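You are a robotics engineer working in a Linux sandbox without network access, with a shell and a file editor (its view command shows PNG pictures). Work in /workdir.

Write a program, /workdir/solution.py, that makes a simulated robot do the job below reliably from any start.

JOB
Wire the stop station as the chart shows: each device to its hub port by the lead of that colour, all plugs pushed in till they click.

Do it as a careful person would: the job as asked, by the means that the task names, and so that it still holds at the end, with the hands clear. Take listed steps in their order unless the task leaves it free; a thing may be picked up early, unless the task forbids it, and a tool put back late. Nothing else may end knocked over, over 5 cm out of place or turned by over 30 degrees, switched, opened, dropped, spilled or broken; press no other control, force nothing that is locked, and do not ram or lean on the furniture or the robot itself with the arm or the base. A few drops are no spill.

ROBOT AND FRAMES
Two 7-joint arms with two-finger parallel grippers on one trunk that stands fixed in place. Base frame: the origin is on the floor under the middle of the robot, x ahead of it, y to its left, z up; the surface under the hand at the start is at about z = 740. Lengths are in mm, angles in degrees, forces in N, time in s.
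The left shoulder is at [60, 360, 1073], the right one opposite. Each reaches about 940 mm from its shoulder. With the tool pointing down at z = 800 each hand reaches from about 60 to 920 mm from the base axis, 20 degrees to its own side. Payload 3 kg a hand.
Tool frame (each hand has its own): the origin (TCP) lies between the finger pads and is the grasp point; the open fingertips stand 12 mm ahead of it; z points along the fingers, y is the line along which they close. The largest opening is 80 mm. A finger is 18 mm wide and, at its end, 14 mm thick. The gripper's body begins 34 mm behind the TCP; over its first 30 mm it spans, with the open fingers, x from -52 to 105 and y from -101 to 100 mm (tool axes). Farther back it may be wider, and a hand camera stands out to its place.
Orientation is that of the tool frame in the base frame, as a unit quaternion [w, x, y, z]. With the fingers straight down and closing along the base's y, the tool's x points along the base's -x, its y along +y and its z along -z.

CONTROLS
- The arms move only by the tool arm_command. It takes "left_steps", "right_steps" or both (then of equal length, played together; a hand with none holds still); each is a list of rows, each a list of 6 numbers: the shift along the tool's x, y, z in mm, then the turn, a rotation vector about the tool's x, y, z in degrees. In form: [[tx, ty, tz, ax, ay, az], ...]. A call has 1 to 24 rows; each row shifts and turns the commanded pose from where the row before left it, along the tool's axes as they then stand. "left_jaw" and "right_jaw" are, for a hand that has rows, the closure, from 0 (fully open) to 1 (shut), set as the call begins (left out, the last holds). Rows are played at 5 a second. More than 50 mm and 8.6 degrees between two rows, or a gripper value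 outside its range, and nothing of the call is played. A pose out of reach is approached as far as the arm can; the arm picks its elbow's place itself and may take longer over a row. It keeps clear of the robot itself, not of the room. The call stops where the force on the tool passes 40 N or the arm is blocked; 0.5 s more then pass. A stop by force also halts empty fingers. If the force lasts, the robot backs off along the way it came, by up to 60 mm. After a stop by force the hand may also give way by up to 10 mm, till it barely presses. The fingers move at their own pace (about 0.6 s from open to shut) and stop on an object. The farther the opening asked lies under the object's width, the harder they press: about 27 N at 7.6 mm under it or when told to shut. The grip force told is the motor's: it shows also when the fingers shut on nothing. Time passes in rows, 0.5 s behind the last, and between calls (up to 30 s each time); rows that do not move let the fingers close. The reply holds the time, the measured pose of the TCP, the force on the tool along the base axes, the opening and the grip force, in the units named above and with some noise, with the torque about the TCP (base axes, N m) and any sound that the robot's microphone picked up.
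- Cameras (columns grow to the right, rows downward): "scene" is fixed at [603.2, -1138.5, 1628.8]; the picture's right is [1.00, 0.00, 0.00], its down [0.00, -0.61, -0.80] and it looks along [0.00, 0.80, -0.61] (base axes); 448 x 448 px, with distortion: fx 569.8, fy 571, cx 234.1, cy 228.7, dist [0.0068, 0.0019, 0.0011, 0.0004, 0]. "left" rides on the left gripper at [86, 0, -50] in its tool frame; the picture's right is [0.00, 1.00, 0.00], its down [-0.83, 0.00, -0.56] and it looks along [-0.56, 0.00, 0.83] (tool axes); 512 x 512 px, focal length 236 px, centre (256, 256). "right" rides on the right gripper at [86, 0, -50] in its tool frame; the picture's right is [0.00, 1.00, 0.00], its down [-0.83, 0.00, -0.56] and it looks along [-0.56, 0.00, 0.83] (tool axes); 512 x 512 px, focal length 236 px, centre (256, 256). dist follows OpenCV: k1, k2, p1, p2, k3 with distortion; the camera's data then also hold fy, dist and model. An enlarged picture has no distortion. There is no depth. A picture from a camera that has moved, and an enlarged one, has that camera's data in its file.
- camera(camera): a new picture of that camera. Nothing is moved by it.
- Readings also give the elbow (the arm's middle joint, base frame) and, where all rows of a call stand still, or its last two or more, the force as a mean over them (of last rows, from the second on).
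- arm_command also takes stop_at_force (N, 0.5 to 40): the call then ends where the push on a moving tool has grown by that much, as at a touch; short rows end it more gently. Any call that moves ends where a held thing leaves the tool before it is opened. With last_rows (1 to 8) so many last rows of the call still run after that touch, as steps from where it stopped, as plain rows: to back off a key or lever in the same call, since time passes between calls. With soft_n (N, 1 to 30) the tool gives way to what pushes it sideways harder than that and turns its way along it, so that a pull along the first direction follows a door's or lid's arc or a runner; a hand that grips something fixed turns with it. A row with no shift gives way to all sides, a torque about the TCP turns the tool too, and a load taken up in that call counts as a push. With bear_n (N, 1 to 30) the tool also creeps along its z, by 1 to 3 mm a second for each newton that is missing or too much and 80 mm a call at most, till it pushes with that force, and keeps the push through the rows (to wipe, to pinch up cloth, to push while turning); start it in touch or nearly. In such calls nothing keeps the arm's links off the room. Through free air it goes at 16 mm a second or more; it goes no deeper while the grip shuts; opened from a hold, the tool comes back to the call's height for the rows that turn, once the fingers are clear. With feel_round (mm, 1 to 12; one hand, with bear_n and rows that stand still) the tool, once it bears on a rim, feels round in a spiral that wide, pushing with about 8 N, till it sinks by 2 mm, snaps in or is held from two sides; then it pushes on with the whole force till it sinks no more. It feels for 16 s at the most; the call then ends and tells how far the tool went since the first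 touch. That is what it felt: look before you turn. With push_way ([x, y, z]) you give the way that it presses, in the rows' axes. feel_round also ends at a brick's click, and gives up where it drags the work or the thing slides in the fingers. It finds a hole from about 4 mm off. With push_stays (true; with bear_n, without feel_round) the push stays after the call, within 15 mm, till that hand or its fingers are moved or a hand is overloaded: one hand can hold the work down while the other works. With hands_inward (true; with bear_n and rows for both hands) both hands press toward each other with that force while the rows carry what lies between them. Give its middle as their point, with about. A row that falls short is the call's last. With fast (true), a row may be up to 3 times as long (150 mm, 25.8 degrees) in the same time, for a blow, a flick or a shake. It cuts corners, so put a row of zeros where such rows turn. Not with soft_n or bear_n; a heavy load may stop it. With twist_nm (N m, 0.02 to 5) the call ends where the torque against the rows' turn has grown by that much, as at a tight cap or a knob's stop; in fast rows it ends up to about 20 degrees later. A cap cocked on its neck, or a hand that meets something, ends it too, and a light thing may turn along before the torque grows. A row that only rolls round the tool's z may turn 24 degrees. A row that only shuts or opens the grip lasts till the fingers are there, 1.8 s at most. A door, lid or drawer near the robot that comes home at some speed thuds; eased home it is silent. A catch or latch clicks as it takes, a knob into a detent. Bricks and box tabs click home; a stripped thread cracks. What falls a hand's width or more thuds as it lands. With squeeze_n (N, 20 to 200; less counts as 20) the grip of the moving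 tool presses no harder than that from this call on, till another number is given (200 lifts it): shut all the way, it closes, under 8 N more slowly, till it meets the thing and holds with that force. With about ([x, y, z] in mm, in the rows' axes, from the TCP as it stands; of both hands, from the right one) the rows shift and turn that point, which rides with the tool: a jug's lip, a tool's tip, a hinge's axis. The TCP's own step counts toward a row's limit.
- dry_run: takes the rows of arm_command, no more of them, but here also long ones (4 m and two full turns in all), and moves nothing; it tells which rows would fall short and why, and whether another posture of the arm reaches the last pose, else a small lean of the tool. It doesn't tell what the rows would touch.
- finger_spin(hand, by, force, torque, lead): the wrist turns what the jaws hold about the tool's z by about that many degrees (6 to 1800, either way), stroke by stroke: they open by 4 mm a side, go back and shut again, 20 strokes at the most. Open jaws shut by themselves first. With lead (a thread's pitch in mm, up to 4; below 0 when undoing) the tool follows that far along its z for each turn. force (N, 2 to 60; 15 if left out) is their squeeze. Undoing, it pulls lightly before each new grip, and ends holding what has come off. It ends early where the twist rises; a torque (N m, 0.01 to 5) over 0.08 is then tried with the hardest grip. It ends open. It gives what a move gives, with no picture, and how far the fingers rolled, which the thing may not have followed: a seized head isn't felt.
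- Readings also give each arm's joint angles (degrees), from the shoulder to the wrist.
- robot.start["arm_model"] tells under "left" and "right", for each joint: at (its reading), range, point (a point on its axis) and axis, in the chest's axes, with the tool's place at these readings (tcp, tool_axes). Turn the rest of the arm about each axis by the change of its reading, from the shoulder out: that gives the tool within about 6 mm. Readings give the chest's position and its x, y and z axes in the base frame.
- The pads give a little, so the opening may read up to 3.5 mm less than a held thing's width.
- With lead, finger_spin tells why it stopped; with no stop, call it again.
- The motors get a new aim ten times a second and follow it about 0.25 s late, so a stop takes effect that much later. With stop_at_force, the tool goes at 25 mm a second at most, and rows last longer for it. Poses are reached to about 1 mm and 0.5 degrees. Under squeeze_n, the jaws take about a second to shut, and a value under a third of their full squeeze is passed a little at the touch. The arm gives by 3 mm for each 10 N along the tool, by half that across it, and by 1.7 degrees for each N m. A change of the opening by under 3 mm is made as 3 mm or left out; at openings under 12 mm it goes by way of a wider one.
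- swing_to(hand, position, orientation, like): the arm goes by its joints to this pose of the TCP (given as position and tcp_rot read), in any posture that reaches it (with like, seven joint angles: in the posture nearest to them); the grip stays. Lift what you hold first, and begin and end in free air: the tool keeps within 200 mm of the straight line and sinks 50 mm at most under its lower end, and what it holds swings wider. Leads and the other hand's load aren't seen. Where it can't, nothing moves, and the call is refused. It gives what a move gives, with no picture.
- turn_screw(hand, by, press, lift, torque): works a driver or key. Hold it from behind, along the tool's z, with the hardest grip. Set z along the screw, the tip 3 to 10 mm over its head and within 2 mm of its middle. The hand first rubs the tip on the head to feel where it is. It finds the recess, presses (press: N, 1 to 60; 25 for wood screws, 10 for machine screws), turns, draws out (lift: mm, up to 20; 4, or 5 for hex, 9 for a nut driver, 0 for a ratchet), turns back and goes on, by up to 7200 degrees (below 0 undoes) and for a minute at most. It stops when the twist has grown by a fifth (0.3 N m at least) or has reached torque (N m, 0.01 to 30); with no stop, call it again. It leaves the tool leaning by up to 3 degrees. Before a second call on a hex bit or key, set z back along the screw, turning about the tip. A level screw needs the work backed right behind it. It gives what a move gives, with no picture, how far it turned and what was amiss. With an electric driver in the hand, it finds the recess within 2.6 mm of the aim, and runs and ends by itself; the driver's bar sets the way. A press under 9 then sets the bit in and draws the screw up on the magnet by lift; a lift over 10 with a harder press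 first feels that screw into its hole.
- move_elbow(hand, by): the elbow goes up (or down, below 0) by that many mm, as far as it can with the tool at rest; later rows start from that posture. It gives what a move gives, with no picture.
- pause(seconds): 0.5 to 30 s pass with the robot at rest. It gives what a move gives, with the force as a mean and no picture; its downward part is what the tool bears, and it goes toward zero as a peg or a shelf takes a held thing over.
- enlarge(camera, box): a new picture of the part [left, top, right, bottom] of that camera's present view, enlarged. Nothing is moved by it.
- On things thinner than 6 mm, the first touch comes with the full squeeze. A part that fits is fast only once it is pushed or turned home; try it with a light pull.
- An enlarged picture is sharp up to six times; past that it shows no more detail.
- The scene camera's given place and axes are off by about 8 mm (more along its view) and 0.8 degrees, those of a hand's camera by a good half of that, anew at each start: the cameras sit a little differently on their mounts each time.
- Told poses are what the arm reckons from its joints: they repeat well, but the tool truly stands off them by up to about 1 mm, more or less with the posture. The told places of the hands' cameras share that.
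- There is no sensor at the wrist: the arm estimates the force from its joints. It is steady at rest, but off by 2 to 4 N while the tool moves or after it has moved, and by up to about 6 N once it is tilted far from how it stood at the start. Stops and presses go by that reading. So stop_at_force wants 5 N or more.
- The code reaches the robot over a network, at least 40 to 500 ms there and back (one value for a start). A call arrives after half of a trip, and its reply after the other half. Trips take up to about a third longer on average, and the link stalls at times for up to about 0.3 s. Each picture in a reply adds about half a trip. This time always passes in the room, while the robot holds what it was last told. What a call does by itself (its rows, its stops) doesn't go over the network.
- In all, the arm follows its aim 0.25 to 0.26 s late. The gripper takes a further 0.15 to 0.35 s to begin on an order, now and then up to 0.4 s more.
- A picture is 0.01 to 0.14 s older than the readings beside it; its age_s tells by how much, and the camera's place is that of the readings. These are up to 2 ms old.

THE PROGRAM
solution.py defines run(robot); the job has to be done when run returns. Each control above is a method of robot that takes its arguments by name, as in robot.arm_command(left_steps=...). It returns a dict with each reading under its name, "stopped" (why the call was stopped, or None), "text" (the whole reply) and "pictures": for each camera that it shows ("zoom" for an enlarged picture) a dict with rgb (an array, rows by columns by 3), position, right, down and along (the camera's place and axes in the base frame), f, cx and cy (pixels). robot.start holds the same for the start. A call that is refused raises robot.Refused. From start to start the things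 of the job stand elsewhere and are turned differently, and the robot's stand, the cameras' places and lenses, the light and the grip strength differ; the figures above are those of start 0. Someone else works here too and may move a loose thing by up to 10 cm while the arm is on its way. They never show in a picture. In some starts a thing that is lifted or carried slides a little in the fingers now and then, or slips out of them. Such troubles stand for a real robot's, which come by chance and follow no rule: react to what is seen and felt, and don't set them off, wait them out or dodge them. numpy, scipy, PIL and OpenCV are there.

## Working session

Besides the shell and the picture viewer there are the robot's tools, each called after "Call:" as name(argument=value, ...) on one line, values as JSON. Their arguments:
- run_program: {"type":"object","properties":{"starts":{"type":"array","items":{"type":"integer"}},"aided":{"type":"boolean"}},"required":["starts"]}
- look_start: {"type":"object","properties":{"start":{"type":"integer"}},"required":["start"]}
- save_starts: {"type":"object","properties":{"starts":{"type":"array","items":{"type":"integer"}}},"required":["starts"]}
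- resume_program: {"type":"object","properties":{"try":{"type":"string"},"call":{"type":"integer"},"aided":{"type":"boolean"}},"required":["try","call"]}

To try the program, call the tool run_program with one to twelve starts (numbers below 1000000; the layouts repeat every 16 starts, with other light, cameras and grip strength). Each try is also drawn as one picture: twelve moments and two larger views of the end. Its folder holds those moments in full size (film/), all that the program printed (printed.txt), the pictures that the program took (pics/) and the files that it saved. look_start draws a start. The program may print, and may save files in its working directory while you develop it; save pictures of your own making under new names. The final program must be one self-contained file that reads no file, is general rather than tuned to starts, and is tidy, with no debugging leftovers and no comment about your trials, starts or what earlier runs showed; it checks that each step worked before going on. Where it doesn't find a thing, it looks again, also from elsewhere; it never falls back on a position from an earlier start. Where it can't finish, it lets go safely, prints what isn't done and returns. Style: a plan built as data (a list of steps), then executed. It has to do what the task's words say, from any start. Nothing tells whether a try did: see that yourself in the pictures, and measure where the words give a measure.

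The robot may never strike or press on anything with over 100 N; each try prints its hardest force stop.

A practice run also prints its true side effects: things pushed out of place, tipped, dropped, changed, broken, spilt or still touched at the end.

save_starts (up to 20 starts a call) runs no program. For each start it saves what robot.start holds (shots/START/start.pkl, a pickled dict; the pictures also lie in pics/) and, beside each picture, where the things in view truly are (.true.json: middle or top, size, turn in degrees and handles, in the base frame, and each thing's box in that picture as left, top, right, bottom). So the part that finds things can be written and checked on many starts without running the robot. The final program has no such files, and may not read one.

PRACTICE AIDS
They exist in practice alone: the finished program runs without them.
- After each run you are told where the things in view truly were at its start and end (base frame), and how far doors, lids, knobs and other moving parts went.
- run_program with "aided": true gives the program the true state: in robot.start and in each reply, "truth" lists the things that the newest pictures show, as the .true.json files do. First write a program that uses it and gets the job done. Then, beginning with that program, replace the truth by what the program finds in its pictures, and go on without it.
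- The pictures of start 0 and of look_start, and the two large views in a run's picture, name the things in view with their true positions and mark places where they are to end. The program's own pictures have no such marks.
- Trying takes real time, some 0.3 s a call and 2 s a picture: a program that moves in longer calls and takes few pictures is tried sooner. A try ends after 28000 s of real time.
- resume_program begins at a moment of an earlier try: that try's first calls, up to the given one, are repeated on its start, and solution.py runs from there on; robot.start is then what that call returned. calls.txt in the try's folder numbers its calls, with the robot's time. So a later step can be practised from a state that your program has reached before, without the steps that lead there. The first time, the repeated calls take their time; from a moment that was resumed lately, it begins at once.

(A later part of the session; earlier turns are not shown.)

```bash
cd /workdir && cat build.sh && wc -l src/*.py && ./build.sh && ls
```

```text
#!/bin/bash
cd /workdir
cat src/p[0-9]_*.py > core.py
if [ "$1" = final ]; then grep -v '^ *NOTE(' core.py > solution.py; else cat core.py src/dev.py > solution.py; fi
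python3 -m py_compile solution.py
   87 src/dev.py
  177 src/p0_head.py
  122 src/p1_rail.py
  115 src/p2_chart.py
  184 src/p3_leads.py
  285 src/p4_station.py
  119 src/p5_arms.py
  418 src/p6_job.py
 1507 total
__pycache__
a1.py
build.sh
cal.pkl
core.py
core_t51.py
e10.py
e11.py
e12.py
e13.py
e14.py
e2.py
e29.py
e3.py
e30.py
e31.py
e32.py
e33.py
e35.py
e36.py
e39.py
e4.py
e40.py
e5.py
e6.py
e7.py
e8.py
e9.py
e_common.py
ed.py
exp.sh
first.pkl
h0.py
h1.py
hang.pkl
hangs
hold.pkl
hold_old.pkl
kin.py
lg.py
lib0.py
lib1.py
mkhang.py
mkhold.py
o1.txt
o2.txt
old
pics
r49_0.pkl
r49_1.pkl
r_0.35_28.pkl
r_0.35_55.pkl
runs
sh.py
shots
show.py
sm.py
solution.py
src
st.py
start0
t1.py
t10.py
t11.py
t12.py
t13.py
t14.py
t15.py
t16.py
t17.py
t18.py
t19.py
t2.py
t20.py
t21.py
t22.py
t23.py
t24.py
t25.py
t26.py
t27.py
t28.py
t29.py
t3.py
t30.py
t31.py
t32.py
t33.py
t34.py
t35.py
t36.py
t37.py
t38.py
t39.py
t4.py
t40.py
t41.py
t42.py
t43.py
t44.py
t45.py
t46.py
t47.py
t48.py
t49.py
t49r.py
t5.py
t50.py
t51.py
t52.py
t6.py
t7.py
t8.py
t9.py
top.py
tr.sh
tv.py
util.py
v
```

```bash
cd /workdir && cat src/p0_head.py src/p1*.py
```

```text
"""Wires the stop station as its chart shows.

The hand cameras find the sockets by their labels and read the chart. One hand
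lifts a lead by one of its plugs, the other takes the plug that then hangs
below it, and both are pushed in till they click.
"""
from contextlib import suppress
from dataclasses import dataclass, field
from functools import cache
from itertools import permutations, product

import cv2
import numpy as np
from scipy import ndimage, optimize
from scipy.linalg import block_diag
from scipy.spatial import cKDTree
from scipy.spatial.transform import Rotation
from scipy.stats import qmc

HANDS = ("left", "right")
SIDE = {"left": 1, "right": -1}
OTHER = {"left": "right", "right": "left"}
COLOURS = ("red", "green", "blue", "yellow", "white")

# The bench and the parts, in mm.
TABLE = 740.0
TABLE_HALF = 640.0              # leads are looked for this far to either side
SOCKET_HEIGHT = 45.0
SOCKET_OFFSETS = np.array([240.0, 165, 80, 40, 0, -40, -80, -165, -240, -315])
IS_PORT = np.abs(SOCKET_OFFSETS) < 100
LABEL_RISE = np.where(IS_PORT, 27.0, 28.2)      # from a socket up to the middle of its label
LABEL_SIZES = np.where(IS_PORT[:, None], [18.0, 20.0], [46.0, 25.0])
HOUSING_RISE = np.where(IS_PORT, 43.0, 59.0)    # from a socket up to where a hand's brow clears its housing
PLUG_RADIUS = 7.5
PLUG_HALF = 30.0
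BODY_FRONT, NUT_FRONT = 10.0, 19.0              # along a plug, from its middle
PLUG_PROFILE = ([-30.1, -30, -19.1, -19, 19, 19.1, 29.5, 29.6], [2.5, 3.5, 4.5, 7.5, 7.5, 5, 5, 0])
# A plug's edges: from and to along it, radius, from and to in degrees round it from the side that faces
# the camera, and how far the way across the edge leans toward the nose.
HELD_EDGES = ((-29.7, -29.7, 2.5, 0, 100, 0), (-19, -19, 4.5, 0, 90, 0), (-18.5, -18.5, 7.5, 0, 160, 0),
              (10, 10, 7.2, 0, 65, 0), (19, 19, 7.4, 0, 65, 0))
RIM_EDGES = ((-18.5, -18.5, 7.5, 95, 155, 0),)
BODY_EDGES = ((-17, 8, 7.45, 88, 88, 0), (-18.5, -18.5, 7.5, 95, 135, -0.5), (10, 10, 7.2, 0, 70, 1))
HANGING_EDGES = BODY_EDGES + ((12, 18, 7.4, 88, 88, 0), (19, 19, 7.4, 0, 70, 1), (29.5, 29.5, 5, 0, 80, 1))
CORD_RADIUS = 2.5
CORD_LENGTH = 375.0
CORD_STEP = 5.0
STANDING_OUT = ((15, 0, 7.5), (40, 0, 7.5), (65, 5, 2.5), (85, 15, 0))      # of a plugged lead: back, sag, radius

# A lead's colour as a multiple of the table's, and how well a plug must match its pattern.
TINTS = {"red": (1.57, 0.25, 0.20), "green": (0.33, 1.23, 0.52),
         "blue": (0.25, 0.67, 1.44), "yellow": (1.95, 1.47, 0.19)}
WHITE_WARMTH = 1.14             # the white lead's red over its blue
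PLUG_MATCH, HELD_MATCH, HANGING_MATCH = 0.62, 0.62, 0.7

# Cells of a chart's row: left and right in lengths of its bar, top and bottom in rows.
NAME_BOX, DIGIT_BOX = (-0.83, 0.01, -0.6, 0.14), (1.04, 1.28, -0.7, 0.26)

# The hands.
FINGER_LINE = 0.29              # tangent of the angle from a hand camera's axis to the fingertips
CORD_GRIP = TABLE + 13.4        # height of the TCP with the fingertips just off the table
PITCH = 20.0                    # a hand leans back by this much to hold a level plug
PLUG_IN_HAND = np.array([9.0, 0.0, -8.0])       # the plug's middle from the TCP: ahead, left, up
PADS = np.array([[0, 45.1, 2.4], [0, -45.1, 2.4]])      # the middles of the open pads, as the camera sees them
PLUG_BOX = [186, 275, 326, 415]                 # the part of a hand's picture that shows its plug
BROW = np.array([-35.0, 0.0, -45.0])            # the point of a hand that comes nearest to a housing
HANDS_APART = 245.0             # the least distance of two upright hands side by side
STRETCH = (330.0, 797.0)        # least and most from the shoulder to the wrist
ELBOW_OUT = [-76, 47, 104, 129, -48, 73, 52]    # a posture that keeps the wrists bent and apart
WRIST = 207.0                   # from the TCP back to the wrist
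WIDE_OPEN, PLUG_OPENING, CORD_OPENING, SHUT = 80.0, 29.0, 20.0, 0.0
ON_PLUG, ON_CORD, ON_ANYTHING = (11.5, 17.0), (1.5, 7.0), (1.5, 24.0)   # least and most that shut fingers read
HAND_BALLS = np.array([[0, y, z, 24] for y in (-80, -40, 0, 40, 80) for z in (-55, -85)]
                      + [[0, 0, z, 55] for z in (-135, -180, -225)] + [[95, 0, -62, 22], [-30, 0, -62, 22]]
                      + [[0, y, -18, 15] for y in (-25, 0, 25)], float)

# A lead that hangs from a hand.
PLUG_HANG = np.array([76.0, 0.0, 366.0])        # from the hanging plug's middle to that of a level, held one
CORD_HANG = np.array([46.0, 0.0, 376.0])        # the same to a hand that pinches the cord at its very end
LONGEST_TAIL = 190.0            # a cord is pinched no farther than this from a plug
UNKNOWN_TAIL = 110.0            # what is reckoned with where no plug is seen
LAYING_SIDE = 290.0             # a lead is laid down from this far aside on, clear of the bows
CATCH_BACK, CATCH_HEIGHT = 215.0, TABLE + 135.0         # where the plug hangs: back from the rail, and how high
CATCH_YAW = 60.0                # the hand that takes it comes from this far to its own side
CATCH_LOOKS = ((100, 1), (60, 2), (45, 3))      # how far before the plug it stops, and how many looks must agree
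CATCH_SLANTS = ((-22, -20), (30, 20))           # least and most that it slants: away from itself, and aside
HANGING_BOX = [126, 95, 386, 355]               # the part of a hand's picture that shows the plug before it
DOWN = np.array([0.0, 0.0, -1.0])

PUSHES = ((24, 5), (28, 8), (30, 11))           # for each go at a socket: the force, and the width of the search

# Where the hands go to look. The first look of all is at the far side of the bench.
STRAIGHT_AHEAD = (780.0, -20.0)
# Back from the rail, aside of its middle, height.
OVERVIEWS = ((240, 20, 300), (200, -80, 280), (220, 110, 270))
# Back from the rail, each hand's distance from its middle, height, yaw, pitch, roll.
SURVEY_POSES = ((185, 150, 170, -5, 30, 0), (100, 190, 160, -30, 0, 0),
                (60, 150, 105, 0, 15, 0), (110, 190, 125, 10, 25, 15))
INSPECTIONS = ((120, 150, 200, 0, 10, 0), (90, 200, 230, -20, 0, 0))


class Trouble(Exception):
    """A step did not work out."""


def heading(yaw):
    return np.array([np.cos(np.radians(yaw)), np.sin(np.radians(yaw))])


def bearing(vector):
    return np.degrees(np.arctan2(vector[..., 1], vector[..., 0]))


def wrap(angle, period=360.0):
    return (angle + period / 2) % period - period / 2


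def turned(vectors, angle):
    return vectors @ np.array([heading(angle), heading(angle + 90)])


def at_height(xy, z):
    xy = np.asarray(xy, float)
    return np.concatenate([xy, np.full(xy.shape[:-1] + (1,), float(z))], -1)


def correlation(samples, pattern):
    samples = samples - samples.mean(-1, keepdims=True)
    pattern = pattern - pattern.mean()
    return samples @ pattern / (np.linalg.norm(samples, axis=-1) * np.linalg.norm(pattern) + 1e-6)


def point_tree(points):
    """For distances to these points on the table, of which there may be none."""
    return cKDTree(np.vstack([np.reshape(points, (-1, 2)), [[-1000, 0]]]))


# ---------------------------------------------------------------- pictures

class View:
    """A picture with its camera; `mount` corrects the camera's told pose."""

    def __init__(self, picture, hand, mount):
        self.rgb = np.asarray(picture["rgb"], np.float32)
        self.hand = hand
        self.focal = float(picture["f"])
        self.centre = np.array([picture["cx"], picture["cy"]], float) - 0.5
        self.told_place = np.array(picture["position"], float)
        self.told_axes = np.array([picture[k] for k in ("right", "down", "along")], float)
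        self.correct(mount)

    def correct(self, mount):
        self.place = self.told_place + mount[:3] @ self.told_axes
        self.axes = Rotation.from_rotvec(mount[3:], degrees=True).as_matrix() @ self.told_axes

    def project(self, points):
        local = (np.asarray(points, float) - self.place) @ self.axes.T
        return self.centre + self.focal * local[..., :2] / np.maximum(local[..., 2:], 1e-3)

    def rays(self, pixels):
        return at_height((np.asarray(pixels, float) - self.centre) / self.focal, 1.0) @ self.axes

    def clear_of_fingers(self, points):
        local = (points - self.place) @ self.axes.T
        return local[..., 1] < FINGER_LINE * local[..., 2]

    def sample(self, points, image=None):
        """The picture at a grid of points in space, and where it shows them."""
        pixels = self.project(points).astype(np.float32)
        shown = ((pixels > 1) & (pixels < len(self.rgb) - 2)).all(-1)
        image = self.rgb if image is None else image
        return cv2.remap(image, pixels, None, cv2.INTER_LINEAR, borderMode=cv2.BORDER_REPLICATE), shown


def upright_grid(x, ys, zs):
    z, y = np.meshgrid(zs, ys, indexing="ij")
    return np.stack([np.full_like(y, x), y, z], -1)


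# ---------------------------------------------------------------- the rail

def find_rail(views):
    """Middles of the ten labels, roughly: the best match of their pattern."""
    step = 2.0
    ys = np.arange(900, -900, -step)
    zs = np.arange(18, -19, -step)
    offsets = np.arange(280, -360, -step)
    pattern = np.zeros((len(zs), len(offsets)), np.float32)
    for offset, (width, height) in zip(SOCKET_OFFSETS, LABEL_SIZES):
        pattern[np.ix_(np.abs(zs) < height / 2, np.abs(offsets - offset) < width / 2)] = 1
    pattern = cv2.GaussianBlur(pattern, (0, 0), 1.5)
    pattern -= pattern.mean()
    best = (0.0, None)
    for x in np.arange(600, 950, 4.0):
        grid = upright_grid(x, ys, zs + TABLE + SOCKET_HEIGHT + LABEL_RISE.mean())
        match = 0
        for view in views:
            strip, shown = view.sample(grid)
            white = strip.min(-1)
            if shown.mean() > 0.1:
                white = np.where(shown, white - white[shown].mean(), 0).astype(np.float32)
                match = match + cv2.matchTemplate(white, pattern, cv2.TM_CCOEFF_NORMED)[0]
        if np.max(match) > best[0]:
            best = (np.max(match), (x, ys[np.argmax(match)] - offsets[0]))
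    if best[0] < 0.3 * len(views):
        raise Trouble("the rail is not seen")
    x, y = best[1]
    return np.stack([np.full(len(LABEL_RISE), x), y + SOCKET_OFFSETS, TABLE + SOCKET_HEIGHT + LABEL_RISE], -1)


def label_pixel(view, middle, size, slack):
    """The pixel at the middle of a white label, if all of it is seen."""
    step = 0.25
    ys = middle[1] - np.arange(-size[0] / 2 - slack - 3, size[0] / 2 + slack + 3, step)
    zs = middle[2] - np.arange(-size[1] / 2 - slack - 3, size[1] / 2 + slack + 3, step)
    patch, shown = view.sample(upright_grid(middle[0], ys, zs))
    if shown.mean() < 0.8:
        return None
    white = patch.min(-1)
    core = np.ix_(np.abs(zs - middle[2]) < size[1] / 2, np.abs(ys - middle[1]) < size[0] / 2)
    paper, ground = np.percentile(white[core], 88), np.percentile(white, 35)
    _, parts = cv2.connectedComponents((white > 0.58 * paper + 0.42 * ground).astype(np.uint8))
    counts = np.bincount(parts[core].ravel(), minlength=2)[1:]
    if not counts.any():
        return None
    hull = cv2.convexHull(np.argwhere(parts == 1 + counts.argmax())[:, ::-1].astype(np.int32))
    left, top, width, height = cv2.boundingRect(hull)
    moments = cv2.moments(hull)
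    whole = (np.abs(np.array([width, height]) * step - size) < 1.5 + 0.04 * size).all()
    if not whole or moments["m00"] < 0.95 * (width - 1) * (height - 1):
        return None
    if not shown[max(top - 4, 0):top + height + 4, max(left - 4, 0):left + width + 4].all():
        return None
    return view.project([middle[0], ys[0] - step * moments["m10"] / moments["m00"],
                         zs[0] - step * moments["m01"] / moments["m00"]])


def pad_pixels(views, pads):
    """The pixels at the middles of a hand's black pads, which stay while all behind them changes."""
    brightest = np.max([view.rgb.max(-1) for view in views], axis=0)
    parts, _ = ndimage.label(ndimage.binary_opening(brightest < 0.55 * np.median(brightest), iterations=2))
    numbers = [np.bincount(parts[v - 20:v + 20, u - 20:u + 20].ravel())[1:]
               for u, v in views[-1].project(pads).astype(int)]
    if not all(map(len, numbers)):
        raise Trouble("the fingers are not seen")
    return np.array([np.argwhere(parts == counts.argmax() + 1).mean(0)[::-1] for counts in numbers])


def calibrate(views, labels, pads):
    """Fits the labels' places and both cameras' mounts to all views, and to the pads in each hand's last one."""
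    def unpack(values):
        x, slope, z = values[12:15]
        ys = values[15:]
        places = np.stack([x + slope * (ys - ys.mean()) / 300, ys, z + LABEL_RISE], -1)
        mounts = dict(zip(HANDS, values[:12].reshape(2, 6)))
        for view in views:
            view.correct(mounts[view.hand])
        return mounts, places

    def errors(values, sightings):
        _, places = unpack(values)
        out = [values[:12] / np.tile([5, 5, 5, 0.8, 0.8, 0.8], 2), (values[13:15] - [0, height]) / [2, 0.3],
               (np.diff(values[15:]) - np.diff(SOCKET_OFFSETS)) / 2]
        out += [(own[hand][-1].project(pads[hand]) - pads_seen[hand]).ravel() / 0.5 for hand in HANDS]
        for view, indices, pixels in sightings:
            blur = view.focal * (0.0012 + 0.15 / np.linalg.norm(places[indices] - view.place, axis=1))
            out.append(((view.project(places[indices]) - pixels) / blur[:, None]).ravel())
        return np.concatenate(out)

    own = {hand: [view for view in views if view.hand == hand] for hand in HANDS}
    pads_seen = {hand: pad_pixels(own[hand], pads[hand]) for hand in HANDS}
    height = TABLE + SOCKET_HEIGHT
    values = np.concatenate([np.zeros(12), [labels[0, 0], 0, height], labels[:, 1]])
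    sightings = []
    for slack in (10, 7, 4):
        values = optimize.least_squares(errors, values, args=(sightings,), loss="cauchy", f_scale=slack / 3).x
        _, labels = unpack(values)
        found = [{i: pixel for i, label in enumerate(zip(labels, LABEL_SIZES))
                  if (pixel := label_pixel(view, *label, slack)) is not None} for view in views]
        sightings = [(view, list(pixels), np.array(list(pixels.values())))
                     for view, pixels in zip(views, found) if pixels]
    NOTE("", [(s[0].hand[0], len(s[1])) for s in sightings])
    if min(sum(len(s[1]) for s in sightings if s[0].hand == hand) for hand in HANDS) < 6:
        raise Trouble("too few labels are seen")
    return unpack(optimize.least_squares(errors, values, args=(sightings,), loss="cauchy").x)


def find_edge(views, face):
    """The x of the table's front edge, or of the nearest part of the table that is seen."""
    xs = np.arange(face - 480, face - 200, 2.0)
    edges = []
    for view in views:
        grid = np.stack(np.meshgrid(xs, view.place[1] + np.arange(-250, 251, 5.0), indexing="ij"), -1)
        rgb, shown = view.sample(at_height(grid, TABLE))
        seen = shown.all(1)
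        profile = np.log(np.median(rgb[seen], axis=1) + 5)
        change = np.linalg.norm(ndimage.gaussian_filter1d(profile, 1.5, axis=0, order=1), axis=1)
        edges.append(xs[seen][change.argmax() if change.max() > 0.012 else 0])
    return max(edges)
```

```bash
cd /workdir && cat src/p2*.py src/p3*.py
```

```text
# ---------------------------------------------------------------- the chart

@dataclass
class Wire:
    """A row of the chart, with the numbers of its sockets along the rail."""
    colour: str
    device: int
    port: int
    seats: dict = field(default_factory=dict, compare=False)        # by hand: the pose in which its plug clicked

    def socket(self, hand):
        return (min if hand == "left" else max)(self.device, self.port)

    def hand_at(self, socket):
        return "left" if socket == self.socket("left") else "right"


def hue_of(colour):
    red, green, blue = np.moveaxis(np.asarray(colour), -1, 0)
    return np.degrees(np.arctan2(np.sqrt(3) * (green - blue), 2 * red - green - blue))


def find_bars(view, face):
    """The left and right ends of the chart's coloured bars, on an upright plane behind the rail."""
    grid = upright_grid(face + 220, np.arange(520, -520, -0.7), TABLE + np.arange(330, 0, -0.7))
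    rgb, shown = view.sample(grid)
    ratio = cv2.GaussianBlur((rgb + 2) / (np.median(view.rgb, axis=(0, 1)) + 2), (0, 0), 1.0)
    vividness, hue = shown * (ratio.max(-1) > 0.4) * np.ptp(ratio, axis=-1) / ratio.max(-1), hue_of(ratio)
    candidates = {colour: [] for colour in TINTS}
    for colour, level in product(TINTS, (0.45, 0.33, 0.22)):
        parts, _ = ndimage.label((vividness > level) & (np.abs(wrap(hue - hue_of(TINTS[colour]))) < 25))
        for number in np.flatnonzero(np.bincount(parts.ravel())[1:] > 400) + 1:
            points = grid[parts == number]
            middle = points.mean(0)
            _, spread, (way, *_) = np.linalg.svd(points - middle, full_matrices=False)
            if spread[0] > 7 * spread[1] and abs(way[1]) > 0.8:
                ends = middle + np.outer(np.percentile((points - middle) @ way, [0.5, 99.5]), way)
                candidates[colour].append(ends[np.argsort(-ends[:, 1])])
    bars = min(product(*candidates.values()), key=lambda bars: np.ptp(bars, axis=0).sum(), default=None)
    if bars is None or np.ptp(bars, axis=0)[:, 1].max() > 70:
        raise Trouble("the chart is not seen")
    return dict(zip(TINTS, bars))


def chart_box(view, bars):
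    """The part of a picture that shows the chart's rows."""
    left, right = view.project(np.mean(list(bars.values()), axis=0))
    half = min(1.4 * np.linalg.norm(right - left), len(view.rgb) / 2)
    middle = np.clip(0.72 * left + 0.28 * right, half, len(view.rgb) - half)
    return [int(edge) for edge in (*(middle - half), *(middle + half))]


def label_writing(views, middle, size, lines):
    """What a label on the rail says, set in one line, from the nearest view that shows all of it."""
    across, down = (np.arange(half, -half, -0.25) for half in size / 2 - 0.8)
    grid = upright_grid(middle[0], middle[1] + across, middle[2] + down)
    whole = [view for view in views if view.clear_of_fingers(grid).all() and view.sample(grid)[1].all()]
    if not whole:
        raise Trouble("a label is not seen")
    paper = min(whole, key=lambda view: np.linalg.norm(view.place - middle)).sample(grid)[0].mean(-1)
    dark, light = np.percentile(paper, [4, 80])
    ink = np.clip((light - paper) / max(light - dark, 1), 0, 1)
    third = len(ink) // 3
    words = []
    for line in np.split(ink, [third + ink[third:-third].sum(1).argmin()] if lines == 2 else []):
        rows, columns = np.nonzero(line[1:-1, 4:-4] > 0.5)
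        if len(rows) < 100:
            raise Trouble("a label cannot be read")
        word = line[rows.min() + 1:rows.max() + 2, columns.min() + 4:columns.max() + 5]
        words += [cv2.resize(word, (32 * word.shape[1] // len(word), 32)), np.zeros((32, 13))]
    return np.hstack(words[:-1]).astype(np.float32)


def same_writing(cells, texts, among, widths, heights):
    """For each cell with light writing, the number of the label that says the same."""
    def likeness(cell, text):
        cell = cv2.GaussianBlur(cell, (0, 0), 1.2)
        patterns = (np.pad(cv2.resize(text, None, fx=width * cell.shape[1] / text.shape[1],
                                      fy=height * len(cell) / len(text), interpolation=cv2.INTER_AREA), 2)
                    for width, height in product(np.linspace(*widths, 13), np.linspace(*heights, 5)))
        return max(cv2.matchTemplate(cell, pattern, cv2.TM_CCOEFF_NORMED).max() for pattern in patterns)

    numbers = np.flatnonzero(among)
    scores = np.array([[likeness(cell, texts[number]) for number in numbers] for cell in cells])
    rows, columns = optimize.linear_sum_assignment(-scores)
    NOTE((100 * scores[rows, columns]).round(), (100 * np.sort(scores)[:, -2]).round())
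    if (scores[rows, columns] < np.maximum(scores.max(1) - 0.03, 0.5)).any():
        raise Trouble("the chart cannot be read")
    return numbers[columns].tolist()


def read_rows(view, bars, texts):
    """The wires that the chart asks for; the row without a coloured bar is the white one."""
    coloured = sorted(bars, key=lambda colour: -bars[colour][:, 2].mean())
    pixels = view.project(np.concatenate([bars[colour] for colour in coloured]))
    grey = view.rgb.mean(-1)

    def cells(mapping, box):
        spots = np.stack(np.meshgrid(np.arange(*box[:2], 0.003), np.arange(*box[2:], 0.012)), -1)
        return [cv2.remap(grey, cv2.perspectiveTransform(spots + [0, row], mapping).astype(np.float32), None,
                          cv2.INTER_LINEAR) for row in range(len(COLOURS))]

    layouts = []
    for white in range(len(COLOURS)):
        ends = np.array([[end, row] for row in range(len(COLOURS)) if row != white for end in (0, 1)], float)
        mapping, _ = cv2.findHomography(ends, pixels)
        misfit = np.abs(cv2.perspectiveTransform(ends[None], mapping) - pixels).max()
        layouts.append((max(map(np.median, cells(mapping, DIGIT_BOX))) + 10 * misfit, white, mapping))
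    _, white, mapping = min(layouts)
    NOTE([(round(float(a)), b) for a, b, c in layouts])
    devices = same_writing([-cell for cell in cells(mapping, NAME_BOX)], texts, ~IS_PORT, (0.76, 0.94), (0.35, 0.6))
    ports = same_writing(cells(mapping, DIGIT_BOX), texts, IS_PORT, (0.35, 0.6), (0.6, 0.76))
    return [Wire(*row) for row in zip(coloured[:white] + ["white"] + coloured[white:], devices, ports)]


# ---------------------------------------------------------------- leads on the table

@dataclass
class Plug:
    """A plug on the table: its middle, and the way its nose points."""
    place: np.ndarray
    yaw: float
    score: float = 1.0
    cord: np.ndarray = None     # points CORD_STEP apart, from the plug's tail on

    def points(self):
        return self.place + turned(np.array(list(product(range(-25, 31, 5), (-4, 4)))), self.yaw)


@dataclass
class Lead:
    """What is seen of a loose lead."""
    plugs: list
    buried: int                 # how many points of its cord lie under another loose lead

    def points(self):
        return np.concatenate([np.zeros((0, 2))] + [part for p in self.plugs for part in (p.points(), p.cord)])

    def clearness(self):
        return sum(2 + plug.score + len(plug.cord) / 100 for plug in self.plugs)


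def colour_shares(ratio):
    """How much of each pixel each lead colour fills, from its ratio to the table."""
    chroma = ratio - ratio.mean(-1, keepdims=True)
    hue = hue_of(ratio)
    shares = {}
    for colour, tint in TINTS.items():
        pure = np.array(tint) - np.mean(tint)
        alike = np.clip((24 - np.abs(wrap(hue - hue_of(tint)))) / 8, 0, 1)
        shares[colour] = np.clip(chroma @ pure / (pure @ pure), 0, 1) * alike
    grey = np.clip((0.36 - np.ptp(ratio, axis=-1) / ratio.max(-1)) / 0.1, 0, 1)
    bright = np.clip((ratio.min(-1) - 1.08) / 0.6, 0, 1)
    warm = np.clip((ratio[..., 0] / ratio[..., 2] - 1.05) / 0.08, 0, 1) * np.clip((ratio.min(-1) - 0.7) / 0.4, 0, 1)
    shares["white"] = np.minimum(bright + 0.5 * warm, 1) * grey
    return shares


def plug_pattern(cells, camera):
    """Where a plug shows its colour and where its black nose in the table's map.

    The cells and the camera are given from the plug's middle: along, across, up.
    """
    rays = at_height(cells, CORD_RADIUS - PLUG_RADIUS) - camera
    colour = np.zeros(cells.shape[:-1], np.float32)
    black = np.zeros_like(colour)
    for height in np.linspace(-PLUG_RADIUS, PLUG_RADIUS, 21):
        probe = camera + rays * (height - camera[2]) / rays[..., 2:]
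        along = probe[..., 0]
        solid = np.hypot(probe[..., 1], height) < np.interp(along, *PLUG_PROFILE)
        colour[solid] = (along < BODY_FRONT)[solid]
        black[solid] = (along > NUT_FRONT)[solid]
    return [cv2.GaussianBlur(layer, (0, 0), 0.8).ravel() for layer in (colour, black)]


def shows_plug(view, socket, colour):
    """Whether a plug of this colour is seen standing in a socket."""
    def sample(xs, ys, z):
        return view.sample(at_height(np.stack(np.meshgrid(socket[0] + xs, socket[1] + ys), -1), z))

    plug, shown = sample(np.arange(-34, -11.0), np.arange(-3, 4.0), socket[2] + 3)
    table, seen = sample(np.arange(-260, -60.0, 4), np.arange(-200, 200.0, 4), TABLE)
    return shown.all() and colour_shares((plug + 2) / (np.median(table[seen], axis=0) + 2))[colour].mean() > 0.3


class TableMap:
    """The table from above in one view: the share of each lead colour in each cell."""

    def __init__(self, view, station, low, high, step):
        self.low, self.step, self.camera = np.array(low, float), step, view.place
        self.grid = np.stack(np.meshgrid(*(np.arange(a, b, step) for a, b in zip(low, high)),
                                         indexing="ij"), -1)
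        cells = at_height(self.grid, TABLE + CORD_RADIUS)
        rgb, shown = view.sample(cells)
        shown &= ~station.hides(view.place, cells) & view.clear_of_fingers(cells)
        if not shown.any():
            raise Trouble("the table is not in view")
        usual = np.median(rgb[shown], axis=0)
        bare = shown & (np.ptp(rgb / usual, axis=-1) < 0.35)
        small = cv2.resize(np.where(bare[..., None], rgb, usual), None, fx=step / 3, fy=step / 3,
                           interpolation=cv2.INTER_AREA)
        ground = cv2.resize(cv2.medianBlur(small.astype(np.uint8), 27), rgb.shape[1::-1])
        ratio = np.where(shown[..., None], (rgb + 2) / (ground + 2.0), 1).astype(np.float32)
        ratio = cv2.GaussianBlur(ratio, (0, 0), 0.6 / step)
        self.on_table = (self.grid[..., 0] > station.edge) & (np.abs(self.grid[..., 1]) < TABLE_HALF)
        self.shares = colour_shares(ratio)
        self.black = np.clip((0.7 - ratio.max(-1)) / 0.4, 0, 1)

    def read(self, layer, points):
        index = np.moveaxis((points - self.low) / self.step, -1, 0)
        return ndimage.map_coordinates(layer, index, order=1)

    def covered(self, colour):
        """Points that lead-sized stretches of this colour cover."""
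        parts, _ = ndimage.label((self.shares[colour] > 0.3) & self.on_table, np.ones((3, 3)))
        areas = np.bincount(parts.ravel()) * self.step ** 2
        return self.grid[(parts > 0) & (areas[parts] > 70)]

    def fit_plug(self, colour, place):
        """The best match of a plug near a place."""
        cells = np.stack(np.meshgrid(np.arange(-36, 45, 1.5), np.arange(-18, 18.1, 1.5), indexing="ij"), -1)
        along, across = cells.reshape(-1, 2).T

        def score(poses, wanted):
            poses = np.atleast_2d(poses)
            ahead = heading(poses[:, 2]).T[:, None]
            points = poses[:, None, :2] + along[:, None] * ahead + across[:, None] * ahead[..., ::-1] * [-1, 1]
            return (0.8 * correlation(self.read(self.shares[colour], points), wanted[0])
                    + 0.2 * correlation(self.read(self.black, points), wanted[1]))

        poses = np.array([[*(place + shift * heading(yaw) + aside * heading(yaw + 90)), yaw]
                          for yaw in range(0, 360, 12) for shift in (-3, 3, 9, 15) for aside in (-3, 0, 3)])
        pose = poses[score(poses, plug_pattern(cells, np.array([0, 0, 1000.0]))).argmax()]
        camera = at_height(turned(self.camera[:2] - pose[:2], -pose[2]), self.camera[2] - TABLE - PLUG_RADIUS)
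        wanted = plug_pattern(cells, camera)
        best = optimize.minimize(lambda p: -score(p, wanted)[0], pose, method="Nelder-Mead", options=dict(
            initial_simplex=pose + np.vstack([np.zeros(3), np.diag([3, 3, 6])]), xatol=0.1, fatol=1e-3))
        return Plug(best.x[:2], wrap(best.x[2]), -best.fun)

    def plugs(self, colour):
        """The plugs of one colour, the clearest first, each with its cord."""
        size = 2 * round(4.5 / self.step) + 1
        thick = cv2.erode((self.shares[colour] * self.on_table).astype(np.float32),
                          cv2.getStructuringElement(cv2.MORPH_ELLIPSE, (size, size)))
        thick = cv2.GaussianBlur(thick, (0, 0), 2.5 / self.step)
        found = []
        for _ in range(6):
            if thick.max() < 0.3:
                break
            place = self.grid[np.unravel_index(thick.argmax(), thick.shape)]
            plug = self.fit_plug(colour, place)
            offset = self.grid - plug.place
            thick[(np.abs(offset @ heading(plug.yaw) + 5) < 22) & (np.abs(offset @ heading(plug.yaw + 90)) < 10)] = 0
            thick[np.linalg.norm(self.grid - place, axis=-1) < 8] = 0
            if plug.score > PLUG_MATCH and all(np.linalg.norm(plug.place - p.place) > 11 for p in found):
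                plug.cord = self.follow_cord(colour, plug)
                found.append(plug)
        return sorted(found, key=lambda plug: -plug.score)[:2]

    def follow_cord(self, colour, plug):
        """The smoothest track along the cord from a plug to past its middle, or as far as it is seen."""
        turns = np.arange(-21, 22, 3.5)
        tracks, ways = np.array([[plug.place - PLUG_HALF * heading(plug.yaw)]]), np.array([plug.yaw + 180])
        scores, gaps = np.zeros(1), np.zeros(1)
        best_score, best = 0.0, tracks[0]
        while len(tracks) and tracks.shape[1] * CORD_STEP < 0.58 * CORD_LENGTH:
            parents, turn = np.repeat(np.arange(len(ways)), len(turns)), np.tile(turns, len(ways))
            ways = ways[parents] + turn
            points = tracks[parents, -1] + CORD_STEP * heading(ways).T
            share = self.read(self.shares[colour], points)
            scores = scores[parents] + np.minimum(share / 0.45, 1) + 0.05 * share - 0.5 * (turn / 16) ** 2
            gaps = np.where(share > 0.2, 0, gaps[parents] + 1)
            order = np.flatnonzero(gaps < 6)
            order = order[np.argsort(-scores[order])]
            states = np.round(np.column_stack([points / 1.5, ways / 3.5])[order])
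            keep = order[np.sort(np.unique(states, axis=0, return_index=True)[1])[:150]]
            tracks = np.concatenate([tracks[parents[keep]], points[keep, None]], axis=1)
            ways, scores, gaps = ways[keep], scores[keep], gaps[keep]
            if len(keep) and scores[0] > best_score + 0.3:
                best_score, best = scores[0], tracks[0]
        return best

    def lead(self, colour, loose):
        plugs = self.plugs(colour)
        cords = np.concatenate([plug.cord for plug in plugs] + [np.zeros((0, 2))])
        fine = np.concatenate([cords, (cords[1:] + cords[:-1]) / 2])
        tops = np.max([self.read(self.shares[c], fine) for c in loose], axis=0)
        return Lead(plugs, int((tops > self.read(self.shares[colour], fine) + 0.2).sum()))


def covered_points(maps, colour):
    """Where a colour covers the table, each part as the nearest cameras see it."""
    cameras, parts = np.array([m.camera[1] for m in maps]), []
    for index, points in enumerate(m.covered(colour) for m in maps):
        aside = np.abs(points[:, 1:] - cameras)
        parts.append(points[aside[:, index] < aside.min(1) + 50])
    return np.concatenate(parts)
```

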